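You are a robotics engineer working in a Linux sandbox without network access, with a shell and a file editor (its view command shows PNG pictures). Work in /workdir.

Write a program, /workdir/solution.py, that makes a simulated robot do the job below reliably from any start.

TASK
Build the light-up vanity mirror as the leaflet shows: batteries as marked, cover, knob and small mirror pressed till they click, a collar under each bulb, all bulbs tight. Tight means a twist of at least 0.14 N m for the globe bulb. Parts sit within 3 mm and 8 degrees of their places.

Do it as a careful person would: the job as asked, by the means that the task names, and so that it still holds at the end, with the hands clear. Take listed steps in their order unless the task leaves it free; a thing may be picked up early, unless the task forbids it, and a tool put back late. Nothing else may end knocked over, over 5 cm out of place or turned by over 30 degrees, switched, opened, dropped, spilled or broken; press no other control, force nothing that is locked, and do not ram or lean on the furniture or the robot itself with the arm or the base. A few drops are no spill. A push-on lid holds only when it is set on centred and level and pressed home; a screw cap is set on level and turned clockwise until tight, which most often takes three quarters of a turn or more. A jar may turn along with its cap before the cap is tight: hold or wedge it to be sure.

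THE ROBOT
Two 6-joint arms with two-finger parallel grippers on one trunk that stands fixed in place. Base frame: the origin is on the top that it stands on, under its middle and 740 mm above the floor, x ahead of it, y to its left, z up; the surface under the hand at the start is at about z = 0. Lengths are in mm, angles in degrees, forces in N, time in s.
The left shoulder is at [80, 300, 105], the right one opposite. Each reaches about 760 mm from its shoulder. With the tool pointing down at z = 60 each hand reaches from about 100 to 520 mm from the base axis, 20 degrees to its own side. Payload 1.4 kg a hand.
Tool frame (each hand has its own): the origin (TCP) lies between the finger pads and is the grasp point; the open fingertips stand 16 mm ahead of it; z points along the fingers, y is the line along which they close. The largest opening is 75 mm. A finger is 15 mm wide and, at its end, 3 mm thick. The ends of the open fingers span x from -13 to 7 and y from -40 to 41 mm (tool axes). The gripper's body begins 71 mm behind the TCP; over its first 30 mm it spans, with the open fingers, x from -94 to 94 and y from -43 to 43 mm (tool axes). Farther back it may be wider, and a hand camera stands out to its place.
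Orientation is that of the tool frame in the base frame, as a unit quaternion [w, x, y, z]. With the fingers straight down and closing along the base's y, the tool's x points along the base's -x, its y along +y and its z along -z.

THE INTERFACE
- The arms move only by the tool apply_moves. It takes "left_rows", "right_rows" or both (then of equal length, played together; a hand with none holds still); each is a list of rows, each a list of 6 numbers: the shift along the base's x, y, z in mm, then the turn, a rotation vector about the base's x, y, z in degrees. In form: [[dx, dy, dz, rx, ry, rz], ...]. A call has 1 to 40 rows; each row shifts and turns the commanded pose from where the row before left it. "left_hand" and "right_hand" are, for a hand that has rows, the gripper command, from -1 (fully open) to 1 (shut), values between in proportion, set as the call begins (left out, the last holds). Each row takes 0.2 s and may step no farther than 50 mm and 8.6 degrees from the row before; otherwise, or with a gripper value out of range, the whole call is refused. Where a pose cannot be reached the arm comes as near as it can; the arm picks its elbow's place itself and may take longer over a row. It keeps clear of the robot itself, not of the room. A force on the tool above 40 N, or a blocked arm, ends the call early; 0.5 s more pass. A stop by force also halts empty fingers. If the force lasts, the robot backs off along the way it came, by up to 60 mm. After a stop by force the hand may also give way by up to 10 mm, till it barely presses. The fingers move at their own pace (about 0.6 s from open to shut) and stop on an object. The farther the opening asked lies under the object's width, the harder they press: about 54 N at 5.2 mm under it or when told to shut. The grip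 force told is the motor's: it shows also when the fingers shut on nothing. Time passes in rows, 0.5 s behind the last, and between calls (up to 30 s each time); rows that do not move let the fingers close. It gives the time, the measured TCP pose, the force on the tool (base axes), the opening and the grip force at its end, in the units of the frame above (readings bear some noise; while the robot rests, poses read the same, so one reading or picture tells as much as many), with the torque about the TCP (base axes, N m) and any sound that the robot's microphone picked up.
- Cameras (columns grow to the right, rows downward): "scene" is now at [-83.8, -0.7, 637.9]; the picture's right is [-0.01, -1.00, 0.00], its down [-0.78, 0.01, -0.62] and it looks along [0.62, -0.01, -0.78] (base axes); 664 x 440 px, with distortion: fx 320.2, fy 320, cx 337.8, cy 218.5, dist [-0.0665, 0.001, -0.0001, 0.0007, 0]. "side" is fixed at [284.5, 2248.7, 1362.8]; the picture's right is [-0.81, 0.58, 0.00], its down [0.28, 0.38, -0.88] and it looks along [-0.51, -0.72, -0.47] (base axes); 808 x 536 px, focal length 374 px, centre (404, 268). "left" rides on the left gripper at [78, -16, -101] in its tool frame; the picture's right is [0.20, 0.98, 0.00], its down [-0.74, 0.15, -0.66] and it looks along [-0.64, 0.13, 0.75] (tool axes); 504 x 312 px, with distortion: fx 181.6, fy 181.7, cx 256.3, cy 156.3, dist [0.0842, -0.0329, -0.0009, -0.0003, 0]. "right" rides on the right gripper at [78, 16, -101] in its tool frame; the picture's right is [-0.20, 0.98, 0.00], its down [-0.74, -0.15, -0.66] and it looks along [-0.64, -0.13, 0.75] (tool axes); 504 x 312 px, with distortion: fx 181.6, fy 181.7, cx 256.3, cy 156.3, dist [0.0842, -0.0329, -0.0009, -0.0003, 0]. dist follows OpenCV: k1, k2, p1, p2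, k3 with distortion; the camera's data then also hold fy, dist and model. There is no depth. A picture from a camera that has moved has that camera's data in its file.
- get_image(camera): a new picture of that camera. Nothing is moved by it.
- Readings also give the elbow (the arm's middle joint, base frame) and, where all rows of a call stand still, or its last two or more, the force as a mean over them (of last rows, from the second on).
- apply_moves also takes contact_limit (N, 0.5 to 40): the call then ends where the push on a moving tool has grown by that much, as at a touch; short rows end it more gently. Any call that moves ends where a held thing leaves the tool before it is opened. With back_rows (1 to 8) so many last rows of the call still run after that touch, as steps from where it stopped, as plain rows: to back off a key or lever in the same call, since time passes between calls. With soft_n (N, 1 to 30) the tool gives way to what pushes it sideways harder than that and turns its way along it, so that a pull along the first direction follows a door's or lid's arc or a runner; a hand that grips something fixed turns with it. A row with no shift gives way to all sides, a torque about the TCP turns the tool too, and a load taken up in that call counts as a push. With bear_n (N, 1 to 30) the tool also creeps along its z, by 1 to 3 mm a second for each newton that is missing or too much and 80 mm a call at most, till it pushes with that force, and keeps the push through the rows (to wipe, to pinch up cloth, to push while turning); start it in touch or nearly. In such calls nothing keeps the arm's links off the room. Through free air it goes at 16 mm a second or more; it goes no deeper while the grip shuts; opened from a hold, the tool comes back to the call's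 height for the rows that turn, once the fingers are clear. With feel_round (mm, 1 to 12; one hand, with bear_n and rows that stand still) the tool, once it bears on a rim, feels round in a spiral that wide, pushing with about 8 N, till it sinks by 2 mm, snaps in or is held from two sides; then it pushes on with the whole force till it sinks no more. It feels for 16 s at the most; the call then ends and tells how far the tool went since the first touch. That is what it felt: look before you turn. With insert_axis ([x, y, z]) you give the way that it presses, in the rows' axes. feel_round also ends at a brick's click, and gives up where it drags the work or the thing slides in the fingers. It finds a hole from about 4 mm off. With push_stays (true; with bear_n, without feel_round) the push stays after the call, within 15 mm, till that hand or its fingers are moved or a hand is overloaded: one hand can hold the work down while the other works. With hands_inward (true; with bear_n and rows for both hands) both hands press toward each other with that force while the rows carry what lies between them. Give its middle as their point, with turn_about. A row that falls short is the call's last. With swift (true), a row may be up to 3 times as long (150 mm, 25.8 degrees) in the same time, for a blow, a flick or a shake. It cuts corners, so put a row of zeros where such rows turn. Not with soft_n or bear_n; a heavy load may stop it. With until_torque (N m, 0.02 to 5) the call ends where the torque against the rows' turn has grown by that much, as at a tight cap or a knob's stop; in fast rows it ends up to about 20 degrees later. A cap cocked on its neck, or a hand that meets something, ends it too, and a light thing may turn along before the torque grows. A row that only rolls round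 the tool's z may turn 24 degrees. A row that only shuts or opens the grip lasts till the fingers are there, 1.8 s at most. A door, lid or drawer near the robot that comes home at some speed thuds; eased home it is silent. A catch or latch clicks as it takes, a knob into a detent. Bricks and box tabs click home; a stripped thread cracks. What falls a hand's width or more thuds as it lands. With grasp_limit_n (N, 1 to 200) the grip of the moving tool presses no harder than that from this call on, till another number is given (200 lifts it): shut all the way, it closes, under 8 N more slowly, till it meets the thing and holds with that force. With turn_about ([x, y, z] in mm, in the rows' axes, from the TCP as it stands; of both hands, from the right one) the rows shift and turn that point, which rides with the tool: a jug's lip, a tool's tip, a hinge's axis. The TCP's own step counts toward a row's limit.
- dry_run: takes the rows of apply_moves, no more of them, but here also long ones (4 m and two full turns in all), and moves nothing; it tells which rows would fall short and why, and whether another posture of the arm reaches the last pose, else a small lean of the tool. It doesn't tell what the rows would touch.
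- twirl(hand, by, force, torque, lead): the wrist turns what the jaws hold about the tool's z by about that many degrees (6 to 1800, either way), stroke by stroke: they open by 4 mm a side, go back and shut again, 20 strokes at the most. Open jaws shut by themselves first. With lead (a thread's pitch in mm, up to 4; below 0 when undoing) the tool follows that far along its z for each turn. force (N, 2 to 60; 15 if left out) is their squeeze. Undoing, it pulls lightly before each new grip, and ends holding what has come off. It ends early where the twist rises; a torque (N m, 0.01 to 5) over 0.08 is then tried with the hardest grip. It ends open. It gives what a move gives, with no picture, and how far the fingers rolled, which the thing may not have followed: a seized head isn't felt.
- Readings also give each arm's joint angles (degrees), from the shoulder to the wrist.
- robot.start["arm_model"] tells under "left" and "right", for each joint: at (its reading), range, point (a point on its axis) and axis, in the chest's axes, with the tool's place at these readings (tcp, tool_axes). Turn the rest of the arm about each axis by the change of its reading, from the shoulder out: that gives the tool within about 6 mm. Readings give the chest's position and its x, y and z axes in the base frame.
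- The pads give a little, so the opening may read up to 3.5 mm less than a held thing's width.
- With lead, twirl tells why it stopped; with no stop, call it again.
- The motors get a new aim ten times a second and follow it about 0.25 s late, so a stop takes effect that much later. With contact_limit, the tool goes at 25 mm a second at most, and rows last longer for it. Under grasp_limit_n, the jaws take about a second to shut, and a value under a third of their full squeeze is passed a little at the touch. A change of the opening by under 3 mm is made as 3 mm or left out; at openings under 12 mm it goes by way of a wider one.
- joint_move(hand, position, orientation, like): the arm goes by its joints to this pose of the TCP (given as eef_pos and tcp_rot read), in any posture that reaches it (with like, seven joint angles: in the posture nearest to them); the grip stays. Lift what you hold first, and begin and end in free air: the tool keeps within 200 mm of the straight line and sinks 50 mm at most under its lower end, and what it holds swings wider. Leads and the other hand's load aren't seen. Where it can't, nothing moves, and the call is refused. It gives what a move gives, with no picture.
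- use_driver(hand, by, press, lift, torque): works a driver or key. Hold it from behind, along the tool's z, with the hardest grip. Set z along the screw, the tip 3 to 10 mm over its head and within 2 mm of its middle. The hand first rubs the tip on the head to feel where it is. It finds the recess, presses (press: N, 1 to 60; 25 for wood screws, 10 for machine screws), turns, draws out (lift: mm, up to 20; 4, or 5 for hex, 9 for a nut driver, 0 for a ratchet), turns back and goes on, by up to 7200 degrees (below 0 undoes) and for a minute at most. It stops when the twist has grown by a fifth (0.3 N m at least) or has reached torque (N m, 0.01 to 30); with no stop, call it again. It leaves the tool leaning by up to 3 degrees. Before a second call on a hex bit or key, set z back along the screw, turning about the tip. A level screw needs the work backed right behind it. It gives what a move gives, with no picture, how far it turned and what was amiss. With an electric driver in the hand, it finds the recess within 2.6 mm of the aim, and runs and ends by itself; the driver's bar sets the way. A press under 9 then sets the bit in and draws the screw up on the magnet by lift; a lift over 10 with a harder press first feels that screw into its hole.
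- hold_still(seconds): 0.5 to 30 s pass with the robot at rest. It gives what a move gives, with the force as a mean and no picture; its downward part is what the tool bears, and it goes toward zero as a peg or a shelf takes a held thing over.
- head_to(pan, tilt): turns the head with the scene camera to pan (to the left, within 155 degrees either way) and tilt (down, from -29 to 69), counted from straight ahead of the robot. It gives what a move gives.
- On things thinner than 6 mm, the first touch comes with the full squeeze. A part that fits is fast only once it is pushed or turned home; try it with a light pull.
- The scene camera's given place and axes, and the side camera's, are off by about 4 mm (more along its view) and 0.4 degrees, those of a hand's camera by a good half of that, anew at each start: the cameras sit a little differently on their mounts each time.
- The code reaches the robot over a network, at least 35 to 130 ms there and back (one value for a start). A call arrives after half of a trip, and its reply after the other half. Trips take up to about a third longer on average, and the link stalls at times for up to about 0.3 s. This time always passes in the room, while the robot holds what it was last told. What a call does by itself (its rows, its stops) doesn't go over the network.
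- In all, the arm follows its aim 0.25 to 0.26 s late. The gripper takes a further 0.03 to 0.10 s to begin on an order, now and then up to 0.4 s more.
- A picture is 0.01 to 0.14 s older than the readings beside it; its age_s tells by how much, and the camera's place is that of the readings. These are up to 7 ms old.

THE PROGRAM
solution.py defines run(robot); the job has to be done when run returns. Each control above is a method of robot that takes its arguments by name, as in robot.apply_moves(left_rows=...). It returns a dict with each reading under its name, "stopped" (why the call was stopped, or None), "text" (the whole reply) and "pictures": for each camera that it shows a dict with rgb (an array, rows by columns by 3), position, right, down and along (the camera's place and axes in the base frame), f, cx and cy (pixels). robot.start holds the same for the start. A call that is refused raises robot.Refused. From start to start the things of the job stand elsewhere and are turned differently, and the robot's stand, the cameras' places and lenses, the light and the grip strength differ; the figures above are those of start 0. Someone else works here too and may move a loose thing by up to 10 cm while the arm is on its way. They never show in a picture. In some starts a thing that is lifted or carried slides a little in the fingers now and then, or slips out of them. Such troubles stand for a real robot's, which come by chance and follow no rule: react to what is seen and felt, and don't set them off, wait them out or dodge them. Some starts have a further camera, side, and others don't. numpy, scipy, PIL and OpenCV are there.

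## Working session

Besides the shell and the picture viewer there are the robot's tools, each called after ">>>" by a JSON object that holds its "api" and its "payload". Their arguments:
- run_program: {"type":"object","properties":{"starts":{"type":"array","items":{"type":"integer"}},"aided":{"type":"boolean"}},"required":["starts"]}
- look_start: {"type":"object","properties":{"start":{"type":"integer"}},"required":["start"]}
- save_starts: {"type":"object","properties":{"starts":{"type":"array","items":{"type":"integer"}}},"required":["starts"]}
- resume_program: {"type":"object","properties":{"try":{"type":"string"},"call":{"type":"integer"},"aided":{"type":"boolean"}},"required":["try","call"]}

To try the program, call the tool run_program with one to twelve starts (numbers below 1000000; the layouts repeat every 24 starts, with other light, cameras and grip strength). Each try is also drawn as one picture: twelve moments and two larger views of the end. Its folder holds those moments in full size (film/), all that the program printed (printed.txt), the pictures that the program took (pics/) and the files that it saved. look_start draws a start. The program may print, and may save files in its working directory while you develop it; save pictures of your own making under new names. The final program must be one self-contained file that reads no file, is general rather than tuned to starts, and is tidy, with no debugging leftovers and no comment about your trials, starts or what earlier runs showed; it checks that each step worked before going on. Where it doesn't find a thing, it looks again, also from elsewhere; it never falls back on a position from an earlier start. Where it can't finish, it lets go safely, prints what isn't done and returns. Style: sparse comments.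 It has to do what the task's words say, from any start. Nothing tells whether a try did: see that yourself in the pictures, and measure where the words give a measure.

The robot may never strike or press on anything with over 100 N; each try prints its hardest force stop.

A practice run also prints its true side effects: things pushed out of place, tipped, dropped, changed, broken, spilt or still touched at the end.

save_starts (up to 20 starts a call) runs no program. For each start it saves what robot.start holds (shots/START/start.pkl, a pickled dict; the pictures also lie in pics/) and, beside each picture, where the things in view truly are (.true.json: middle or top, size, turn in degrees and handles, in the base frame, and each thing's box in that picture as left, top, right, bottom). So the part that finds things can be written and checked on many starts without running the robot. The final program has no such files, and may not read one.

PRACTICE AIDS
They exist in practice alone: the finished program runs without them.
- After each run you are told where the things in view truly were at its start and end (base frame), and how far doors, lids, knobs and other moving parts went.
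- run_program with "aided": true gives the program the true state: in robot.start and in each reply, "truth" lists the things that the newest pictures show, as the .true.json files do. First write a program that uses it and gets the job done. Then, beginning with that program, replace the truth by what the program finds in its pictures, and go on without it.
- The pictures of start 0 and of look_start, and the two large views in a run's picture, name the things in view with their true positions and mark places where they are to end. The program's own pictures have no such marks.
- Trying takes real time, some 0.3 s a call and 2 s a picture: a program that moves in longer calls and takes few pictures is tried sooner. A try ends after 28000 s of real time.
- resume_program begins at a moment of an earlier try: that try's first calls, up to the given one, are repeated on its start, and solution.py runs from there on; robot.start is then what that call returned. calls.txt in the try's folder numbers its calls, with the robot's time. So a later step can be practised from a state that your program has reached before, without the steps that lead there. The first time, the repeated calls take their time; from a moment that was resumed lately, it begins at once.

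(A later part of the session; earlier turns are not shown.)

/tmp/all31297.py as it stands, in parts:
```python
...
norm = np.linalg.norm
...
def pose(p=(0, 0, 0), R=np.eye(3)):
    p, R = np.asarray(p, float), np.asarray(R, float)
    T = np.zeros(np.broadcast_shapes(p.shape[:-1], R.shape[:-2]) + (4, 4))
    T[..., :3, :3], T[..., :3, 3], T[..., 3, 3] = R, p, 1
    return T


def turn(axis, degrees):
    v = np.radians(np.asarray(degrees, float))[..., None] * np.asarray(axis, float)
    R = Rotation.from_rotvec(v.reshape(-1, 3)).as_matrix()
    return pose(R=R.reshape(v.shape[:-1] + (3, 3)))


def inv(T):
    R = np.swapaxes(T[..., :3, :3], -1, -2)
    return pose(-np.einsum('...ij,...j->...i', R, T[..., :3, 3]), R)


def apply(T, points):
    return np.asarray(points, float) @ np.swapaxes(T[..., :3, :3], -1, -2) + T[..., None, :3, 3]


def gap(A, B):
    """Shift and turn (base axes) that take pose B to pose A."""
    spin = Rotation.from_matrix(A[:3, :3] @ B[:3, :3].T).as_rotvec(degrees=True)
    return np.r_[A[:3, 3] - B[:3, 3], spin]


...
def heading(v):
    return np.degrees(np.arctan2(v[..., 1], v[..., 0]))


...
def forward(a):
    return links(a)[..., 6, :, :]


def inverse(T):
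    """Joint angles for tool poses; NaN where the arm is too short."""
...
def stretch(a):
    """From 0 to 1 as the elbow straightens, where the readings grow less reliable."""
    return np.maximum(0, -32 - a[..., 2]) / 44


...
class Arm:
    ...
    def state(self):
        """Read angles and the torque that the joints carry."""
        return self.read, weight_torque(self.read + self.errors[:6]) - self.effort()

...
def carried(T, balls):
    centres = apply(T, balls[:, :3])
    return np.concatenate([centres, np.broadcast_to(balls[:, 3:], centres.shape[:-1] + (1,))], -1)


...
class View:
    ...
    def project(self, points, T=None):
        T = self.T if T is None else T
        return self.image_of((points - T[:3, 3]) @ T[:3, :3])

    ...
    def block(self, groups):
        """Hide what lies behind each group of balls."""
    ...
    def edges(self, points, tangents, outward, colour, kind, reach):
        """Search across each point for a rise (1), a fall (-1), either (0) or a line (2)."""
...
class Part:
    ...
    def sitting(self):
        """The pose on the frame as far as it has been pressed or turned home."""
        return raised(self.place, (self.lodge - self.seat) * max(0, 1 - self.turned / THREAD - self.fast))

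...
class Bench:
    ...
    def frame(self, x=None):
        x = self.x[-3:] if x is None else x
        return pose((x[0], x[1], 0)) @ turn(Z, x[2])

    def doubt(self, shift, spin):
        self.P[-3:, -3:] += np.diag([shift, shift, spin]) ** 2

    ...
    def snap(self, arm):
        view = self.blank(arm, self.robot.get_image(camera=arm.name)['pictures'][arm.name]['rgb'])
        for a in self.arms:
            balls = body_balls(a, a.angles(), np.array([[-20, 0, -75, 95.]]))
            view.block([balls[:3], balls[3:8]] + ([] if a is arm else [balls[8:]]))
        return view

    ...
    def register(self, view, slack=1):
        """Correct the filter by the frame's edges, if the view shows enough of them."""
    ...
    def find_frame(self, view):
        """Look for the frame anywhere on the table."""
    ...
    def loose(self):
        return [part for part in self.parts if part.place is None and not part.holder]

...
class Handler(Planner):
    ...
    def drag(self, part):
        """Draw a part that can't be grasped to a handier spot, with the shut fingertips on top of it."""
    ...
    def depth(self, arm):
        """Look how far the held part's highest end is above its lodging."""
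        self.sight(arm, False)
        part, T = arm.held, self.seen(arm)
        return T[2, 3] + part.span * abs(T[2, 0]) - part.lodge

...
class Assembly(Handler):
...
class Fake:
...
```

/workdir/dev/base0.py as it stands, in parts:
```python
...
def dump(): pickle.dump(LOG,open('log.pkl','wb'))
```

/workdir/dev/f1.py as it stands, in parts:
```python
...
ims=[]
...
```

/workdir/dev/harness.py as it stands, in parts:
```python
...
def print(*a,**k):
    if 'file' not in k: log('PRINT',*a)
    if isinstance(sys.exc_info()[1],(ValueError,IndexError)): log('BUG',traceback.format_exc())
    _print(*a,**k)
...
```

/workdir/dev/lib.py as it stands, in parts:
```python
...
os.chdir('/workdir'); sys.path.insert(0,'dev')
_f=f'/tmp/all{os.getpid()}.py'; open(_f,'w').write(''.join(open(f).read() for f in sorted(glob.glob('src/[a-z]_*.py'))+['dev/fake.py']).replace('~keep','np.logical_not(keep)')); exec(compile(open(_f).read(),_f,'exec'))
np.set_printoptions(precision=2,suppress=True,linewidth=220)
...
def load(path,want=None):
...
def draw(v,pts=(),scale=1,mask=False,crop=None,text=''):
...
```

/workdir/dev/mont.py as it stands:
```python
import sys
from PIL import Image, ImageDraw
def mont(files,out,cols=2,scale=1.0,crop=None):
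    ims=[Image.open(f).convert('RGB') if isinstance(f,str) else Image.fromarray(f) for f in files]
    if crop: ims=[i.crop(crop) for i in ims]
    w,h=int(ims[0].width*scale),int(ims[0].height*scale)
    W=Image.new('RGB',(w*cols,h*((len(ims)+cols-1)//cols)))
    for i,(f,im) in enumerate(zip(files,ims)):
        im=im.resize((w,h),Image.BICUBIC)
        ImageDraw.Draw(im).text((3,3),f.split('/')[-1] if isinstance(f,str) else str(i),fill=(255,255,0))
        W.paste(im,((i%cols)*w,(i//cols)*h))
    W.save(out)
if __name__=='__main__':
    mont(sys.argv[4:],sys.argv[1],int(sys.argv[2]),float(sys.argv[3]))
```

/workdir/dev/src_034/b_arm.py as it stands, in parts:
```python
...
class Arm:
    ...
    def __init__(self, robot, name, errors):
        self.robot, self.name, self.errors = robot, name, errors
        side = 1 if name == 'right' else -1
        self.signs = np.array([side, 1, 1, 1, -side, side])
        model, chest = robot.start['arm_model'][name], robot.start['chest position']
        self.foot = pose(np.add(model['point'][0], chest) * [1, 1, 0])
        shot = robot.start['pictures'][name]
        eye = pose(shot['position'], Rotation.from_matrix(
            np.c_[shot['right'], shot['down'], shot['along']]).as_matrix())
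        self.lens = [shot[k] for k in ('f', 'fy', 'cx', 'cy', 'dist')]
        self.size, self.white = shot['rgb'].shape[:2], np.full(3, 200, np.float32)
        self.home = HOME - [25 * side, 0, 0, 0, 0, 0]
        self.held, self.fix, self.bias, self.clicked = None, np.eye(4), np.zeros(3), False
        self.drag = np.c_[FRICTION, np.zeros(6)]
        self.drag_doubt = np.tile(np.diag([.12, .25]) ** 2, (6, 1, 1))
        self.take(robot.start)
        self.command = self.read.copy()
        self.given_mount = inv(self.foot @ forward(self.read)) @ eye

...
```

View /workdir/v/a.png

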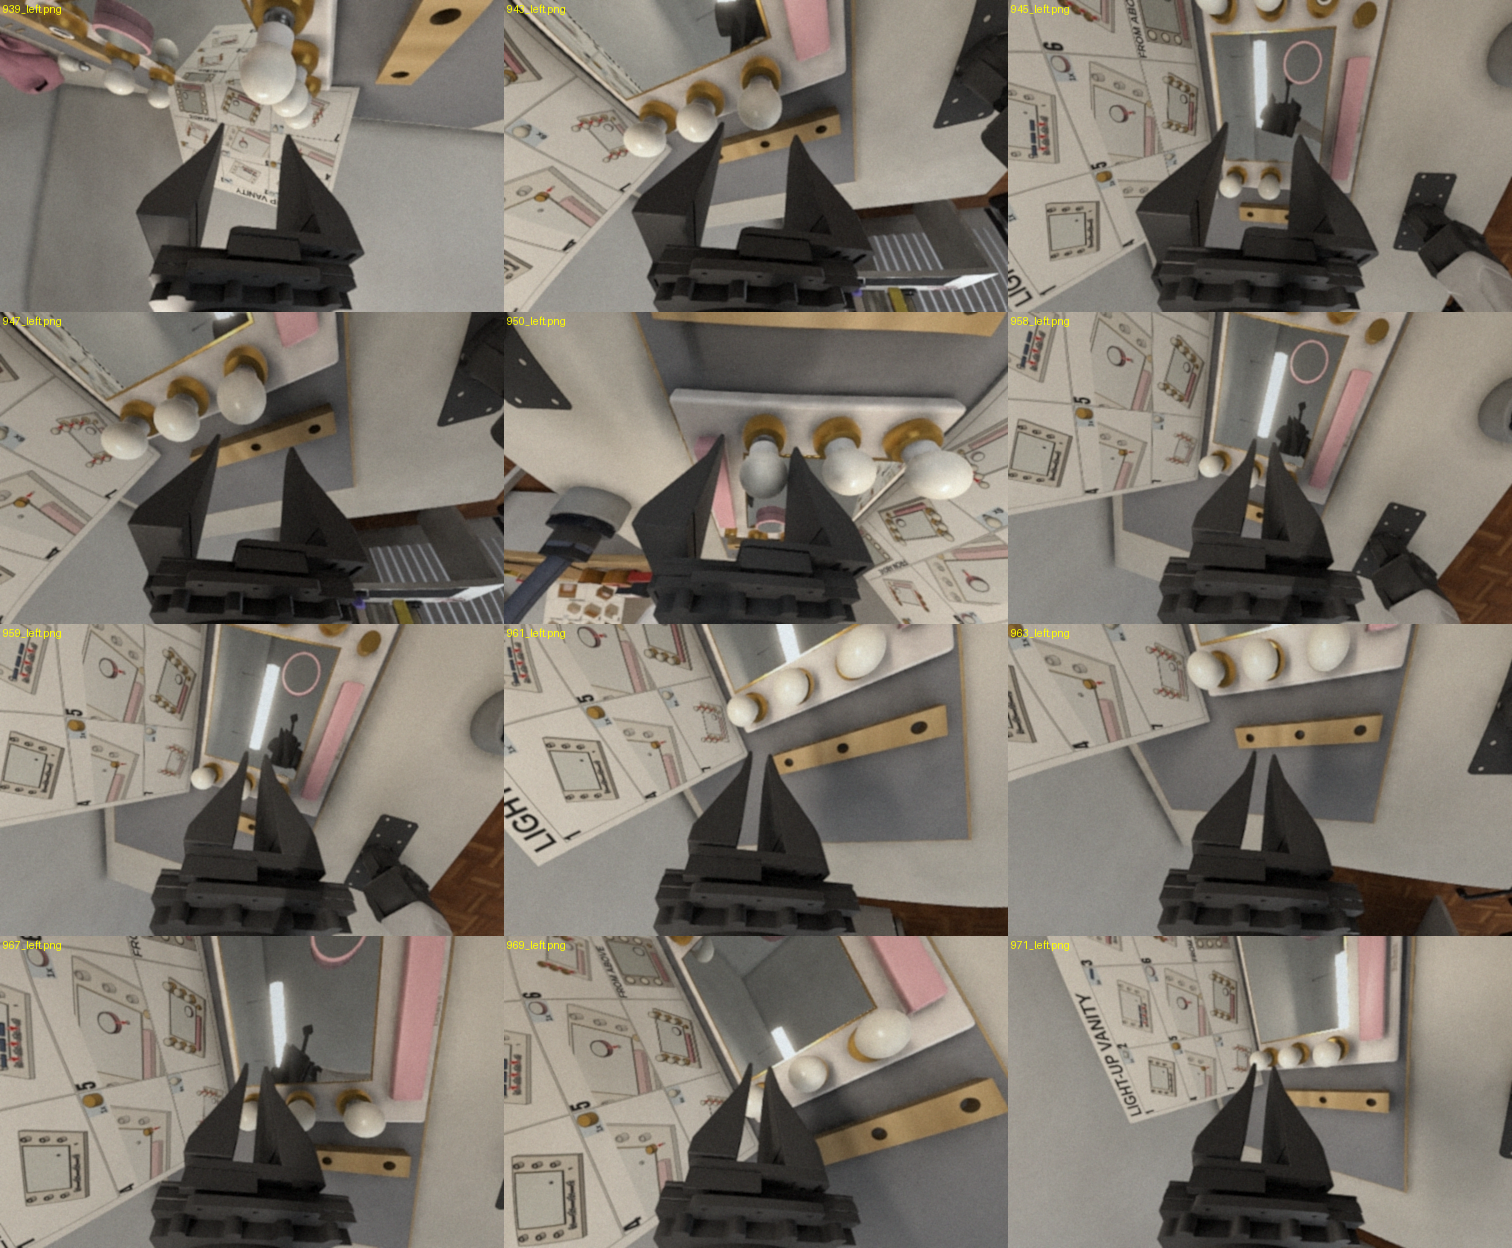

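```bash
cd /workdir; cat dev/fake.py | head -60; cat dev/r3.py; cat dev/p1.py | head -30
```

```text
# kinematic stand-in for the robot with a crude renderer (development only)
import pickle, json, copy
FR={0:(345,70),3:(345,70),7:(345,70),10:(345,70),16:(345,70),19:(345,70),20:(345,70),21:(345,70),1:(295,220),8:(295,220),2:(345,-230),13:(345,-230),4:(295,120),12:(295,120),5:(345,20),6:(345,170),9:(345,170),11:(345,170),15:(345,170),22:(345,170),14:(345,120),17:(295,320),18:(295,520),23:(295,520)}
class Refused(Exception): pass
class Fake:
    Refused=Refused
    def __init__(s,seed,err=1):
        s.start=pickle.load(open(f'/workdir/shots/{seed%24}/start.pkl','rb')); s.rng=np.random.default_rng(seed)
        s.F=pose((*FR[seed%24],0)); s.clock=0; s.calls=0; s.pics=0; s.polys=[]
        s.A={h:Arm(s,h,ERROR_MEAN+err*ERROR_SD*s.rng.normal(size=len(ERROR_SD))*.8) for h in ('left','right')}
    def reply(s,stopped=None):
        r=dict(stopped=stopped,text='',clock=s.clock)
        for h,A in s.A.items():
            T=A.foot@forward(A.read); q=A.read*A.signs+[0,0,90,0,90,0]
            r.update({h+'_eef_pos':T[:3,3].round(1),h+'_tcp_rot':np.roll(Rotation.from_matrix(T[:3,:3]).as_quat(),1).round(3),h+'_joint angles':np.insert(q,2,0).round(1),h+'_opening':A.opening,h+'_grasp_force':0,h+'_ft_force':[0,0,0],h+'_wrist_torque':[0,0,0]})
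        return r
    def apply_moves(s,**k):
        s.calls+=1
        for h,A in s.A.items():
            rows=k.get(h+'_rows')
            if rows is None: continue
            assert 1<=len(rows)<=40
            if h+'_hand' in k: assert -1<=k[h+'_hand']<=1; s.grip(A,(1-k[h+'_hand'])*37.5)
            for r in rows:
                r=np.array(r,float); assert norm(r[:3])<=50 and norm(r[3:])<=8.6,r
                A.command=inverse(moved(forward(A.command),r)); assert np.isfinite(A.command).all()
                A.read=np.clip(A.read,A.command-FRICTION*.8,A.command+FRICTION*.8)
                s.step(A)
            s.clock+=.2*len(rows)+.6
        return s.reply()
    def joint_move(s,**k): return s.reply()
    def grip(s,A,o): A.opening=o
    def step(s,A): pass
    def things(s): return []
    def get_image(s,camera):
        s.pics+=1; A=s.A[camera]; v=View(A,np.zeros((312,504,3),np.uint8),A.camera(A.state(),A.errors)); K=2
        im=np.full((312*K,504*K,3),(190,180,165),np.uint8)
        def poly(P,c):
            P=np.array(P,float); P=np.vstack([np.linspace(a,b,max(2,int(norm(a-b)/10))) for a,b in zip(P,np.roll(P,-1,0))])
            p=(P-v.T[:3,3])@v.T[:3,:3]
            if (p[:,2]<.45*norm(p,axis=1)).all() and norm(P[0]-P[len(P)//2])<300: return
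            p[:,2]=np.maximum(p[:,2],norm(p[:,:2],axis=1)/1.64)
            cv2.fillPoly(im,[((v.image_of(p)*K+(K-1)/2)*16).round().astype(np.int32)],c,cv2.LINE_AA,4)
        rect=lambda x0,x1,y0,y1,z:apply(s.F,[(x0,y0,z),(x1,y0,z),(x1,y1,z),(x0,y1,z)])
        poly(rect(-145,355,-440,440,8),(115,110,112))
        for y in (240,-240): poly(rect(-121,101,y-18,y+18,29),(175,135,85))
        poly(rect(-129.6,129.6,-168.6,168.6,29.3),(215,200,190)); poly(rect(-67.5,120.3,-107.6,107.6,32.3),(170,125,50)); poly(rect(-65.1,117.9,-105.2,105.2,32.3),(120,120,118))
        poly(rect(-106.6,-93.4,-60,125,31),(45,45,45))
        for x,y in BAYS: poly(rect(x-4,x+4,y-22,y-16,31),(200,70,50))
        for xy in SOCKETS: poly(apply(s.F,np.add((*xy,50),12*circle(20))),(210,195,185)); poly(apply(s.F,np.add((*xy,50),6.8*circle(20))),(40,35,30))
        for P,c in sorted(s.things(),key=lambda t:-norm(t[0].mean(0)-v.T[:3,3])):
            p=(P-v.T[:3,3])@v.T[:3,:3]
            if (p[:,2]>.53*norm(p,axis=1)).all(): cv2.fillConvexPoly(im,cv2.convexHull(((v.image_of(p)*K+(K-1)/2)*16).round().astype(np.int32)),c,cv2.LINE_AA,4)
        im=cv2.resize(im,(504,312),interpolation=cv2.INTER_AREA)
        v.block(carried(A.tool(),g-[0,0,0,1.5]) for g in hand_groups(A,A.opening))
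        keep=s.held_mask(A,v) if hasattr(s,'held_mask') else False
        im[(v.depth<1000)&(v.depth>0)&~keep]=50
        return dict(pictures={camera:dict(rgb=np.clip(im+s.rng.normal(0,2,im.shape),0,255).astype(np.uint8))})
exec(open('dev/lib.py').read())
FRT=np.array([(345,70),(295,220),(345,-230),(295,120),(345,20),(345,170),(345,120),(295,320),(295,520)])
out=[]
for path in ['34/7','34/11','34/18','34/20','30/13','29/17']:
    D,B,V=load(path,lambda d:d['held'] and d['fits'] and d['quality'][1]>0)
    d='runs/%03d_start%s'%(int(path.split('/')[0]),path.split('/')[1])
    states={int(os.path.basename(f).split('.')[0]):pickle.load(open(f,'rb')) for f in glob.glob(d+'/*.state')}
    org=np.r_[FRT[norm(FRT-B.board[:2,3],axis=1).argmin()],0]
    for i,v in V.items():
        st=states[max(k for k in states if k<=i)]; fr=v.frame
        name,Tc,sh=v.fits[0]; K=globals()[name]
        if K.name!=v.held: continue
        B.x[:]=st['x']; B.x[-3:]=[*fr[:2,3],heading(fr[:3,0])]; B.P=st['P'].copy(); B.parts=[p for p in st['parts'] if p.place is not None]
        for p in B.parts: p.T=fr@p.sitting()
        v.block([carried(v.T@Tc,K.balls)]); B.random=np.random.default_rng(0)
        c0=centre(K(inv(fr)@v.T@Tc))
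        if abs(c0[0])>140 or abs(c0[1])>170: continue
        ok=B.register(v); q=v.quality
        if not ok and q[1]>40:
            B.doubt(4,1.5); ok2=B.register(v,5) or B.register(v,14)
        else: ok2=ok
        c=centre(K(inv(B.frame())@v.T@Tc))
        ts=[np.array(t['centre'])-org for t in v.truth or [] if NAMES.get(t['name'])==name]
        fo=[np.array(t['centre'])[:2]-org[:2] for t in v.truth or [] if 'frame' in t['name'] or t['name']=='vanity mirror']
        if not ts: continue
        t=min(ts,key=lambda t:norm(t-c))
        out.append((path,i,name,ok,ok2,q[0],q[1],q[2],*(c-t),v.T[2,2]))
pickle.dump(out,open(sys.argv[1],'wb'))
for k in ('Battery','Cover','Knob','Mirror','Collar','Bulb'):
    o=[r for r in out if r[2]==k]; A=np.array([r[3:] for r in o],float)
    print(k,len(o),'ok %.2f ok2 %.2f share %.2f tot %.0f'%(A[:,0].mean(),A[:,1].mean(),(A[:,2]/(A[:,3]+1e-9)).mean(),A[:,3].mean()),'xy err med %.2f p90 %.2f'%tuple(np.percentile(norm(A[:,5:7],axis=1),[50,90])),'z %.2f %.2f'%tuple(np.percentile(abs(A[:,7]),[50,90])))
# planner dry test on the true poses of all layouts
exec(open('dev/lib.py').read())
import json
def true_parts(s):
    T={}
    for f in glob.glob(f'shots/{s}/pics/*.true.json'):
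        for t in json.load(open(f))['things']:
            if t['name'] in NAMES: T[(t['name'],tuple(t['centre']))]=t
    out=[]
    for t in T.values():
        k=globals()[NAMES[t['name']]]
        if k is Bulb: out.append(k(pose(t['centre'])@turn(Z,t['yaw'])@turn(Y,t['tilt'])@pose(13*Z)))
        else: out.append(k(pose(t['centre'])@turn(Z,t['yaw'])))
    return out
def setup(s):
    R=Fake(s); B=Assembly(R); B.x[-3:]=(*FR[s],0); B.board=B.frame(); B.surveyed=True; B.parts=true_parts(s)
    B.seats=[Seat(Battery,xy,-90) for xy in BAYS]+[Seat(Cover,HOLDER,90),Seat(Knob,SHAFT),Seat(Mirror,PEG)]+[Seat(k,xy) for k in (Collar,Bulb) for xy in SOCKETS]
    return B
if __name__=='__main__':
  for s in eval(sys.argv[1]):
    B=setup(s); t0=time.time(); line=[]
    for seat in B.seats:
        if not [p for p in B.loose() if isinstance(p,seat.kind)]: continue
        txt=seat.kind.__name__[:3]
        for k in range(4):
            try: plan,final=B.choose(seat)
            except Trouble: txt+='!'; continue
            p=plan.part; txt+='%s%s%.0f[%.0f](%.0f,%.0f)'%(':' if final else '~',plan.arm.name[0].upper(),plan.cost,plan.grasp.spread,angle((p.T@plan.grasp.T)[:3,2],-Z),angle((plan.goal@plan.grasp.T)[:3,2],-Z))
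            p.T=plan.goal
            if final:
```

```bash
cd /workdir; cat > dev/r5.py <<'E'
exec(open('dev/lib.py').read())
import json
d='runs/035_start48'
def bench():
    R=Fake(48); R.start=pickle.load(open(d+'/start.pkl','rb')); B=Assembly(R); B.__dict__.update(pickle.load(open(d+'/850.state','rb')))
    for a in B.arms: a.robot=R; a.errors=B.x[B.slots[a.name][0]:B.slots[a.name][-1]+1]
    b=[p for p in B.loose() if isinstance(p,Bulb) and p.T[1,3]>200][0]; b.place=pose((-45,138,78)); b.T=B.frame()@b.sitting()
    return B
def view(B,n,h,opening):
    arm=B.arms[h=='right']; j=json.load(open(f'{d}/pics/{n}_{h}.json')); eye=pose(j['position'],Rotation.from_matrix(np.c_[j['right'],j['down'],j['along']]).as_matrix())
    arm.read=inverse(inv(arm.foot)@eye@inv(arm.given_mount)); arm.command=arm.read+arm.drag[:,1]; arm.opening=opening
    rgb=np.array(Image.open(f'{d}/pics/{n}_{h}.png').convert('RGB'))
    class G:
        def get_image(s,camera): return dict(pictures={h:dict(rgb=rgb)})
    B.robot=G(); v=B.snap(arm); v.raw=rgb; v.n=n; return v
def lines(B,v):
    out=[]
    for points,outward,colour,kind,least in FRAME_LINES:
        P,o=apply(B.frame(),points),outward@B.frame()[:3,:3].T
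        f,n,st,shown=v.edges(P,np.cross(o,Z),o,colour,kind,2); r=((f-v.project(P))*n).sum(1)*np.minimum(1,norm(P-v.T[:3,3],axis=1)/200)
        if kind==-1: shown&=((v.T[:3,3]-P)*o).sum(1)<-10
        g=(st>least)&(abs(r)<.5)&shown; out+=[(P[g],(0,255,0)),(P[shown&~g],(255,0,0))]
    return out
if __name__=='__main__':
    B=bench(); ims=[]
    def rep(v,tag,ok): print(v.n,tag,ok,np.round(v.quality),B.x[-3:],np.sqrt(np.diag(B.P)[-3:]),'stretch %.2f'%stretch(v.state[0]))
    v=view(B,939,'left',48); rep(v,'look',B.register(v)); ims.append(draw(v,lines(B,v),1.5))
    v=view(B,943,'left',54); ok=B.register(v); rep(v,'look',ok)
    if not ok:
        B.doubt(4,1.5); ok=B.register(v,5); rep(v,'5',ok)
        if not ok: rep(v,'14',B.register(v,14))
    ims.append(draw(v,lines(B,v),1.5))
    v=view(B,945,'left',54); ok=B.register(v); rep(v,'reframe',ok)
    if not ok: rep(v,'find',B.find_frame(v))
    ims.append(draw(v,lines(B,v),1.5))
    v=view(B,947,'left',54); ok=B.register(v); rep(v,'look',ok)
    if not ok:
        B.doubt(4,1.5); ok=B.register(v,5); rep(v,'5',ok)
        if not ok: rep(v,'14',B.register(v,14))
    ims.append(draw(v,lines(B,v),1.5))
    for n,o in ((950,54),(958,12),(959,12),(961,12),(963,12)):
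        v=view(B,n,'left',o); rep(v,'look',B.register(v)); ims.append(draw(v,lines(B,v),1.5))
    mont(ims[:6],'v/a.png',2,1)
E
python dev/r5.py
```

```text
939 look False [ 9. 29.  0.] [352.57  74.59   0.95] [5.6  4.05 0.68] stretch 0.00
943 look True [50. 57.  1.] [352.5   74.52   0.97] [5.59 4.04 0.68] stretch 0.00
945 reframe True [74. 65.  3.] [352.42  74.55   0.97] [5.59 4.04 0.68] stretch 0.00
947 look True [45. 53. 12.] [352.33  74.83   1.  ] [5.59 4.04 0.68] stretch 0.00
950 look True [26. 55.  2.] [352.34  74.77   0.97] [5.59 4.04 0.68] stretch 0.00
958 look True [101. 108.   2.] [352.29  74.8    0.97] [5.59 4.04 0.68] stretch 0.00
959 look True [101. 108.   1.] [352.27  74.82   0.96] [5.59 4.04 0.68] stretch 0.00
961 look True [42. 55. 11.] [352.04  75.4    1.02] [5.59 4.04 0.68] stretch 0.00
963 look True [31. 40.  8.] [351.84  75.62   1.06] [5.59 4.04 0.68] stretch 0.00
```

View /workdir/v/a.png

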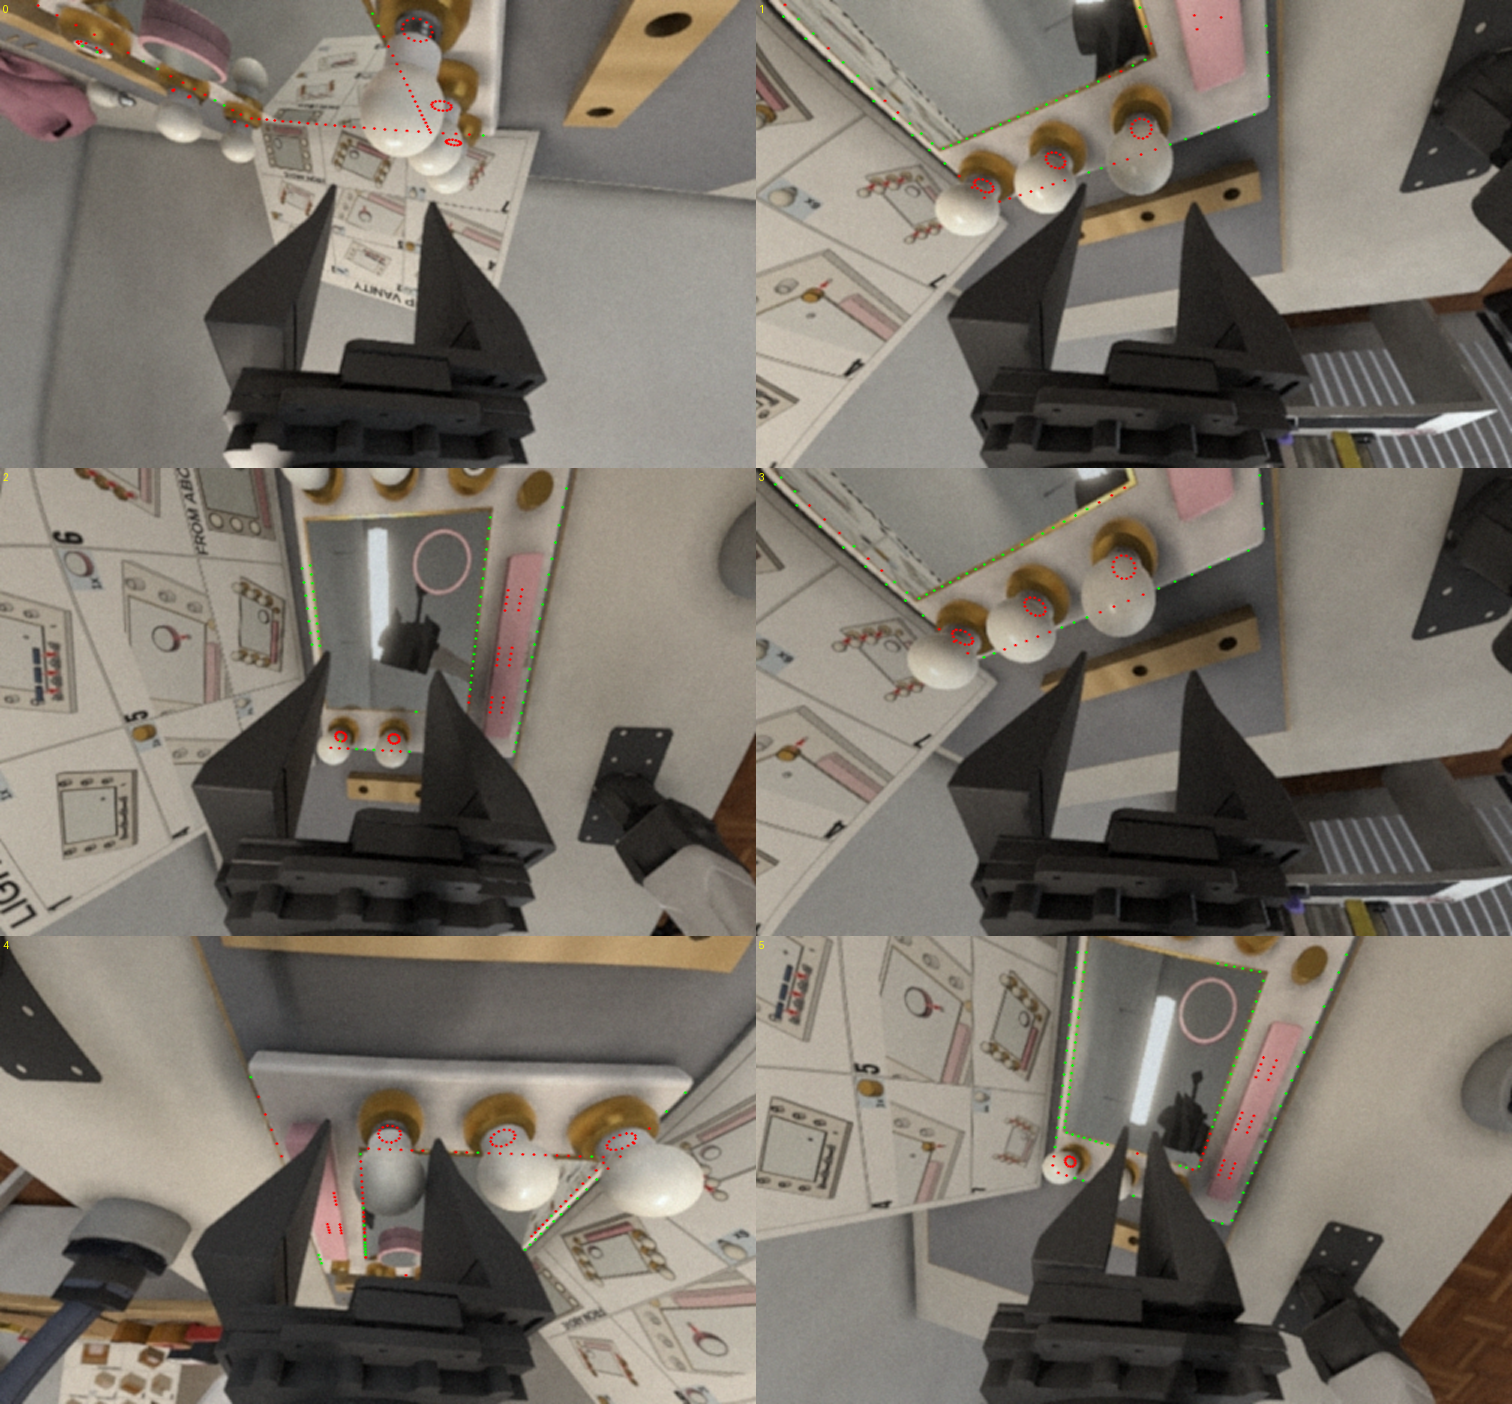

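```bash
cd /workdir; cat > dev/r6.py <<'E'
exec(open('dev/r5.py').read().split("if __name__")[0])
def play(seed,verbose=False,ims=None):
    B=bench(); B.random=np.random.default_rng(seed); rng=np.random.default_rng(seed+100)
    b=[p for p in B.parts if isinstance(p,Bulb) and p.place is not None and p.place[0,3]==-45][0]; b.place=None
    def rep(v,tag,ok):
        if verbose: print(v.n,tag,ok,np.round(v.quality),B.x[-3:],np.sqrt(np.diag(B.P)[-3:]),'stretch %.2f'%stretch(v.state[0]))
        if ims is not None: ims.append(draw(v,lines(B,v),1))
    def V(n,o):
        v=view(B,n,'left',o); v.state=(v.state[0],v.state[1]+rng.normal(0,1,6)*[.2,.2,.2,.04,.04,.04]); return v
    def sight(v):
        ok=B.register(v); rep(v,'look',ok)
        if not ok and v.quality[1]>40:
            B.doubt(4,1.5); ok=B.register(v,5); rep(v,'5',ok)
            if not ok: ok=B.register(v,14); rep(v,'14',ok)
        return ok
    for n,o in ((917,50),(919,50),(924,39)):
        v=V(n,o); rep(v,'look',B.register(v))
    for n,z in ((926,115),(928,101),(934,86)):
        b.T=B.frame()@pose((-45,138,z)); v=V(n,39); rep(v,'look',B.register(v))
    b.place=pose((-45,138,78)); B.doubt(.4,.15)
    v=V(939,48); rep(v,'look',B.register(v))
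    r=[sight(V(943,54))]
    v=V(945,54); ok=B.register(v); rep(v,'reframe',ok)
    if not ok: ok=B.find_frame(v); rep(v,'find',ok)
    r+=[ok,sight(V(947,54))]
    for n,o in ((950,54),(958,12),(959,12),(961,12),(963,12)):
        v=V(n,o); r+=[B.register(v)]; rep(v,'look',r[-1])
    return np.array(r,int),B.x[-3:]
ims=[];play(0,True,ims); mont(ims[:9],'v/a.png',3,1)
for s in range(1,12): print(s,*play(s))
E
python dev/r6.py
```

```text
917 look False [0 0 0] [352.57  74.59   0.95] [5.6  4.05 0.68] stretch 0.00
919 look False [0 0 0] [352.57  74.59   0.95] [5.6  4.05 0.68] stretch 0.00
924 look False [0 0 0] [352.57  74.59   0.95] [5.6  4.05 0.68] stretch 0.00
926 look True [29. 69.  1.] [352.64  74.57   0.95] [5.59 4.04 0.68] stretch 0.00
928 look True [22. 39.  2.] [352.76  74.57   0.94] [5.59 4.04 0.68] stretch 0.00
934 look False [10. 23.  5.] [352.76  74.57   0.94] [5.59 4.04 0.68] stretch 0.00
939 look False [12. 29.  1.] [352.76  74.57   0.94] [5.61 4.06 0.7 ] stretch 0.00
943 look True [52. 57.  1.] [352.53  74.49   0.96] [5.6  4.06 0.68] stretch 0.00
945 reframe True [74. 66.  2.] [352.47  74.4    0.99] [5.6  4.06 0.68] stretch 0.00
947 look True [45. 53. 16.] [352.44  74.95   1.06] [5.6  4.05 0.68] stretch 0.00
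950 look True [27. 55.  6.] [352.31  74.88   0.99] [5.6  4.05 0.68] stretch 0.00
958 look True [101. 108.   8.] [352.19  74.85   0.94] [5.6  4.05 0.68] stretch 0.00
959 look True [101. 108.   2.] [352.16  74.83   0.93] [5.6  4.05 0.68] stretch 0.00
961 look True [40. 55. 14.] [351.84  75.67   1.01] [5.6  4.05 0.68] stretch 0.00
963 look True [30. 40.  8.] [351.62  75.94   1.07] [5.6  4.04 0.68] stretch 0.00
1 [1 1 1 1 1 1 1 1] [351.49  75.77   1.03]
2 [1 1 1 1 1 1 1 1] [351.45  75.46   0.99]
3 [1 1 1 1 1 1 1 1] [351.65  75.7    1.02]
4 [1 1 1 1 1 1 1 1] [351.56  75.71   1.02]
5 [1 1 1 1 1 1 1 1] [351.58  75.39   0.95]
6 [1 1 1 1 1 1 1 1] [351.33  75.83   1.  ]
7 [1 1 1 1 1 1 1 1] [351.81  75.72   1.01]
8 [1 1 1 1 1 1 1 1] [351.61  75.64   1.07]
9 [1 1 1 1 1 1 1 1] [351.67  75.62   1.03]
10 [1 1 1 1 1 1 1 1] [351.43  75.8    1.04]
11 [1 1 1 1 1 1 1 1] [351.47  75.75   1.07]
```

```bash
cd /workdir; cat > dev/r7.py <<'E'
exec(open('dev/lib.py').read())
import json
for path in ['34/7','34/11','34/18','34/20','35/50','35/53','35/54']:
    D,B,V=load(path); E=[]
    for i,v in V.items():
        j=json.load(open(v.file[:-3]+'json')); eye=pose(j['position'],Rotation.from_matrix(np.c_[j['right'],j['down'],j['along']]).as_matrix())
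        g=gap(eye,v.arm.foot@forward(v.state[0])@v.arm.given_mount); E.append((i,norm(g[:3]),norm(g[3:])))
    E=np.array(E); print(path,len(E),np.percentile(E[:,1:],[50,90,99,100],axis=0).T.tolist().__repr__()[:0],np.percentile(E[:,1:],[50,90,99,100],axis=0).T.ravel(),E[np.argsort(-E[:,1])[:3]].ravel())
E
python dev/r7.py
```

```text
34/7 244  [0.82 2.03 2.91 3.25 0.12 0.18 0.24 0.27] [21.    3.25  0.17 25.    2.99  0.14 35.    2.96  0.11]
34/11 254  [0.66 1.6  2.23 2.37 0.15 0.23 0.27 0.31] [41.    2.37  0.22 22.    2.33  0.21 30.    2.28  0.25]
34/18 267  [0.63 0.96 2.26 3.12 0.13 0.19 0.22 0.24] [25.    3.12  0.24 34.    2.99  0.2  28.    2.69  0.18]
34/20 319  [0.68 1.99 2.73 2.95 0.1  0.15 0.18 0.19] [1176.      2.95    0.11 1169.      2.8     0.11   40.      2.73    0.13]
35/50 266  [1.81 3.3  3.76 4.01 0.18 0.27 0.31 0.34] [494.     4.01   0.22 648.     3.93   0.28 952.     3.82   0.34]
35/53 266  [1.06 2.04 2.74 2.94 0.07 0.1  0.12 0.29] [ 25.     2.94   0.02  21.     2.88   0.04 606.     2.76   0.05]
35/54 258  [0.74 1.94 2.85 3.63 0.06 0.09 0.17 0.25] [23.    3.63  0.06 83.    3.14  0.08 37.    3.06  0.05]
```

```bash
cd /workdir; cat > dev/r8.py <<'E'
exec(open('dev/r5.py').read().split("if __name__")[0])
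for seed in range(16):
    B=bench(); B.random=np.random.default_rng(seed); B.doubt(4,1.5); out=[]
    for n,o in ((945,54),(947,54),(950,54),(958,12)):
        v=view(B,n,'left',o); ok=B.register(v); out+=[n,ok,np.round(v.quality),B.x[-3:].round(1)]
    print(*out)
for seed in range(10):
    B=bench(); B.random=np.random.default_rng(seed); B.doubt(.4,.15); out=[]; v=view(B,943,'left',54); B.doubt(4,1.5)
    for s in (5,14):
        ok=B.register(v,s); out+=[s,ok,np.round(v.quality),B.x[-3:].round(1)]
    print(*out)
E
python dev/r8.py; grep -l "get_image" runs/00[3-9]*/printed.txt | head; grep -h "image" runs/00[3-9]*/calls.txt | head -3
```

```text
945 True [76. 67.  0.] [351.7  73.    0.9] 947 True [42. 52. 13.] [352.1  75.2   1. ] 950 True [28. 54.  2.] [351.9  75.    0.9] 958 True [101. 108.   2.] [351.8  74.8   0.9]
945 True [76. 67.  0.] [351.7  73.    0.9] 947 True [42. 52. 13.] [352.1  75.2   1. ] 950 True [28. 54.  2.] [351.9  75.    0.9] 958 True [101. 108.   2.] [351.8  74.8   0.9]
945 True [76. 67.  0.] [351.7  73.    0.9] 947 True [42. 52. 13.] [352.1  75.2   1. ] 950 True [28. 54.  2.] [351.9  75.    0.9] 958 True [101. 108.   2.] [351.8  74.8   0.9]
945 True [76. 67.  0.] [351.7  73.    0.9] 947 True [42. 52. 13.] [352.1  75.2   1. ] 950 True [28. 54.  2.] [351.9  75.    0.9] 958 True [101. 108.   2.] [351.8  74.8   0.9]
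945 True [76. 67.  0.] [351.7  73.    0.9] 947 True [42. 52. 13.] [352.1  75.2   1. ] 950 True [28. 54.  2.] [351.9  75.    0.9] 958 True [101. 108.   2.] [351.8  74.8   0.9]
945 True [76. 67.  0.] [351.7  73.    0.9] 947 True [42. 52. 13.] [352.1  75.2   1. ] 950 True [28. 54.  2.] [351.9  75.    0.9] 958 True [101. 108.   2.] [351.8  74.8   0.9]
945 True [76. 67.  0.] [351.7  73.    0.9] 947 True [42. 52. 13.] [352.1  75.2   1. ] 950 True [28. 54.  2.] [351.9  75.    0.9] 958 True [101. 108.   2.] [351.8  74.8   0.9]
945 True [76. 67.  0.] [351.7  73.    0.9] 947 True [42. 52. 13.] [352.1  75.2   1. ] 950 True [28. 54.  2.] [351.9  75.    0.9] 958 True [101. 108.   2.] [351.8  74.8   0.9]
945 True [76. 67.  0.] [351.7  73.    0.9] 947 True [42. 52. 13.] [352.1  75.2   1. ] 950 True [28. 54.  2.] [351.9  75.    0.9] 958 True [101. 108.   2.] [351.8  74.8   0.9]
945 True [76. 67.  0.] [351.7  73.    0.9] 947 True [42. 52. 13.] [352.1  75.2   1. ] 950 True [28. 54.  2.] [351.9  75.    0.9] 958 True [101. 108.   2.] [351.8  74.8   0.9]
945 True [76. 67.  0.] [351.7  73.    0.9] 947 True [42. 52. 13.] [352.1  75.2   1. ] 950 True [28. 54.  2.] [351.9  75.    0.9] 958 True [101. 108.   2.] [351.8  74.8   0.9]
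945 True [76. 67.  0.] [351.7  73.    0.9] 947 True [42. 52. 13.] [352.1  75.2   1. ] 950 True [28. 54.  2.] [351.9  75.    0.9] 958 True [101. 108.   2.] [351.8  74.8   0.9]
945 True [76. 67.  0.] [351.7  73.    0.9] 947 True [42. 52. 13.] [352.1  75.2   1. ] 950 True [28. 54.  2.] [351.9  75.    0.9] 958 True [101. 108.   2.] [351.8  74.8   0.9]
945 True [76. 67.  0.] [351.7  73.    0.9] 947 True [42. 52. 13.] [352.1  75.2   1. ] 950 True [28. 54.  2.] [351.9  75.    0.9] 958 True [101. 108.   2.] [351.8  74.8   0.9]
945 True [76. 67.  0.] [351.7  73.    0.9] 947 True [42. 52. 13.] [352.1  75.2   1. ] 950 True [28. 54.  2.] [351.9  75.    0.9] 958 True [101. 108.   2.] [351.8  74.8   0.9]
945 True [76. 67.  0.] [351.7  73.    0.9] 947 True [42. 52. 13.] [352.1  75.2   1. ] 950 True [28. 54.  2.] [351.9  75.    0.9] 958 True [101. 108.   2.] [351.8  74.8   0.9]
5 False [23. 85. 15.] [352.6  74.6   1. ] 14 False [23. 85.  7.] [352.6  74.6   1. ]
5 False [ 9. 80. 23.] [352.6  74.6   1. ] 14 False [ 9. 88. 11.] [352.6  74.6   1. ]
5 False [24. 84. 15.] [352.6  74.6   1. ] 14 False [13. 87. 10.] [352.6  74.6   1. ]
5 False [21. 83. 15.] [352.6  74.6   1. ] 14 False [23. 84.  7.] [352.6  74.6   1. ]
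5 False [21. 83. 14.] [352.6  74.6   1. ] 14 False [ 8. 91. 14.] [352.6  74.6   1. ]
5 False [21. 83. 15.] [352.6  74.6   1. ] 14 False [15. 87. 10.] [352.6  74.6   1. ]
5 False [ 6. 86. 20.] [352.6  74.6   1. ] 14 False [12. 87.  9.] [352.6  74.6   1. ]
5 False [20. 83. 15.] [352.6  74.6   1. ] 14 False [ 9. 88. 11.] [352.6  74.6   1. ]
5 True [51. 57.  0.] [353.   74.3   1. ] 14 False [23. 84.  9.] [353.   74.3   1. ]
5 False [20. 84. 11.] [352.6  74.6   1. ] 14 False [10. 89. 11.] [352.6  74.6   1. ]
runs/003_start0/printed.txt
4 8.0 s get_image
4 8.0 s get_image
6 10.7 s get_image
```

```bash
cd /workdir; cp -r src dev/src_035; grep -n "get_image" -A12 runs/003_start0/printed.txt | head -40; python - <<'E'
exec(open('/workdir/dev/ed.py').read())
print(open('/workdir/dev/ed.py').read())
E
nproc; free -g
```

```text
36:    r=s.r.get_image(camera=cam or s.h); s.take(r)
37-                                        ~~~~~~^^^
38-  File "solution.py", line 38, in take
39-    s.last=r;s.p=np.array(r[s.h+'_eef_pos']);s.R=quat2R(r[s.h+'_tcp_rot']);s.q=np.array(r[s.h+'_joint angles'])[[0,1,3,4,5,6]]
40-                          ~^^^^^^^^^^^^^^^^
41-KeyError: 'left_eef_pos'
def sub(path, old, new, count=1):
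    path='/workdir/src/'+path.replace('.py','')+'.py' if '/' not in path else path
    s=open(path).read(); assert old in s,(path,old); open(path,'w').write(s.replace(old,new,count))
def between(path, a, b, new):
    path='/workdir/src/'+path.replace('.py','')+'.py' if '/' not in path else path
    s=open(path).read(); i=s.index(a); j=s.index(b,i+1) if b else len(s); open(path,'w').write(s[:i]+new+s[j:])

2
               total        used        free      shared  buff/cache   available
Mem:               3           0           3           0           0           3
Swap:              0           0           0
```

```bash
cd /workdir; cat > dev/r9.py <<'E'
# late-stage registration under a wrong frame estimate: r9.py src [stride]
import sys
src=sys.argv[1]; stride=int(sys.argv[2]) if len(sys.argv)>2 else 4
exec(open('dev/lib.py').read().replace("'src/[a-z]_*.py'",repr(src+'/[a-z]_*.py')))
res=[]; t0=time.time()
for path in ['34/7','34/18','35/50','35/53','35/54']:
    d='runs/%03d_start%s'%(int(path.split('/')[0]),path.split('/')[1])
    states={int(os.path.basename(f).split('.')[0]):pickle.load(open(f,'rb')) for f in glob.glob(d+'/*.state')}
    cnt=itertools.count()
    D,B,V=load(path,lambda d:d['n']>min(states) and d['local'] is not None and d['quality'][0]>.55*d['quality'][1] and next(cnt)%stride==0)
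    for i,v in V.items():
        st=states[max(k for k in states if k<=i)]; ref=v.local.copy(); fr=v.frame; depth=v.depth.copy()
        fitted=[p for p in st['parts'] if p.place is not None]; stage=int(len(fitted)>=4)+int(len(fitted)>=14)
        rng=np.random.default_rng(i)
        for mode in (0,1,2):
            B.x[:]=st['x']; B.x[-3:]=[*fr[:2,3],heading(fr[:3,0])]; B.P=st['P'].copy(); B.parts=list(fitted); B.random=np.random.default_rng(i)
            if mode==1: B.doubt(2.5,.8)
            if mode==2:
                a=rng.choice([0,90,180,270,45,135,225,315]); B.x[-3:]+=[*(rng.uniform(7,20)*turn(Z,a)[:2,0]),rng.normal(0,.7)*(a%90>0)]
            for p in B.parts: p.T=B.frame()@p.sitting()
            v.depth=depth.copy(); v.T=fr@ref
            if v.held and v.fits and globals()[v.fits[0][0]].name==v.held: v.block([carried(v.T@v.fits[0][1],globals()[v.fits[0][0]].balls)])
            ok=first=B.register(v)
            if not ok and v.quality[1]>40:
                B.doubt(4,1.5); ok=B.register(v,5) or B.register(v,14)
            c=ref[:3,3]+ref[:3,2]*min(250,(ref[2,3]-30)/max(.3,-ref[2,2])); c=np.clip(c,[-130,-170,30],[130,170,30])
            err=norm(apply(v.local@inv(ref),[c])[0]-c) if ok else np.nan
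            res.append((path,i,stage,mode,first,ok,err,*v.quality[:2]))
pickle.dump(res,open('/tmp/r9_%s.pkl'%os.path.basename(src),'wb'))
A=np.array([r[2:] for r in res],float)
for stage in range(3):
    for mode in range(3):
        a=A[(A[:,0]==stage)&(A[:,1]==mode)]
        print('stage',stage,'mode',mode,'n',len(a),'right',(a[:,4]<3).sum(),'wrong',(a[:,4]>=3).sum(),'(at first try',((a[:,4]>=3)&(a[:,2]>0)).sum(),') none',np.isnan(a[:,4]).sum())
print('%.0fs'%(time.time()-t0))
E
python dev/r9.py dev/src_035 3
```

```text
stage 0 mode 0 n 28 right 26 wrong 0 (at first try 0 ) none 2
stage 0 mode 1 n 28 right 26 wrong 0 (at first try 0 ) none 2
stage 0 mode 2 n 28 right 21 wrong 5 (at first try 3 ) none 2
stage 1 mode 0 n 108 right 108 wrong 0 (at first try 0 ) none 0
stage 1 mode 1 n 108 right 108 wrong 0 (at first try 0 ) none 0
stage 1 mode 2 n 108 right 66 wrong 13 (at first try 9 ) none 29
stage 2 mode 0 n 95 right 95 wrong 0 (at first try 0 ) none 0
stage 2 mode 1 n 95 right 83 wrong 1 (at first try 0 ) none 11
stage 2 mode 2 n 95 right 30 wrong 21 (at first try 13 ) none 44
58s
```

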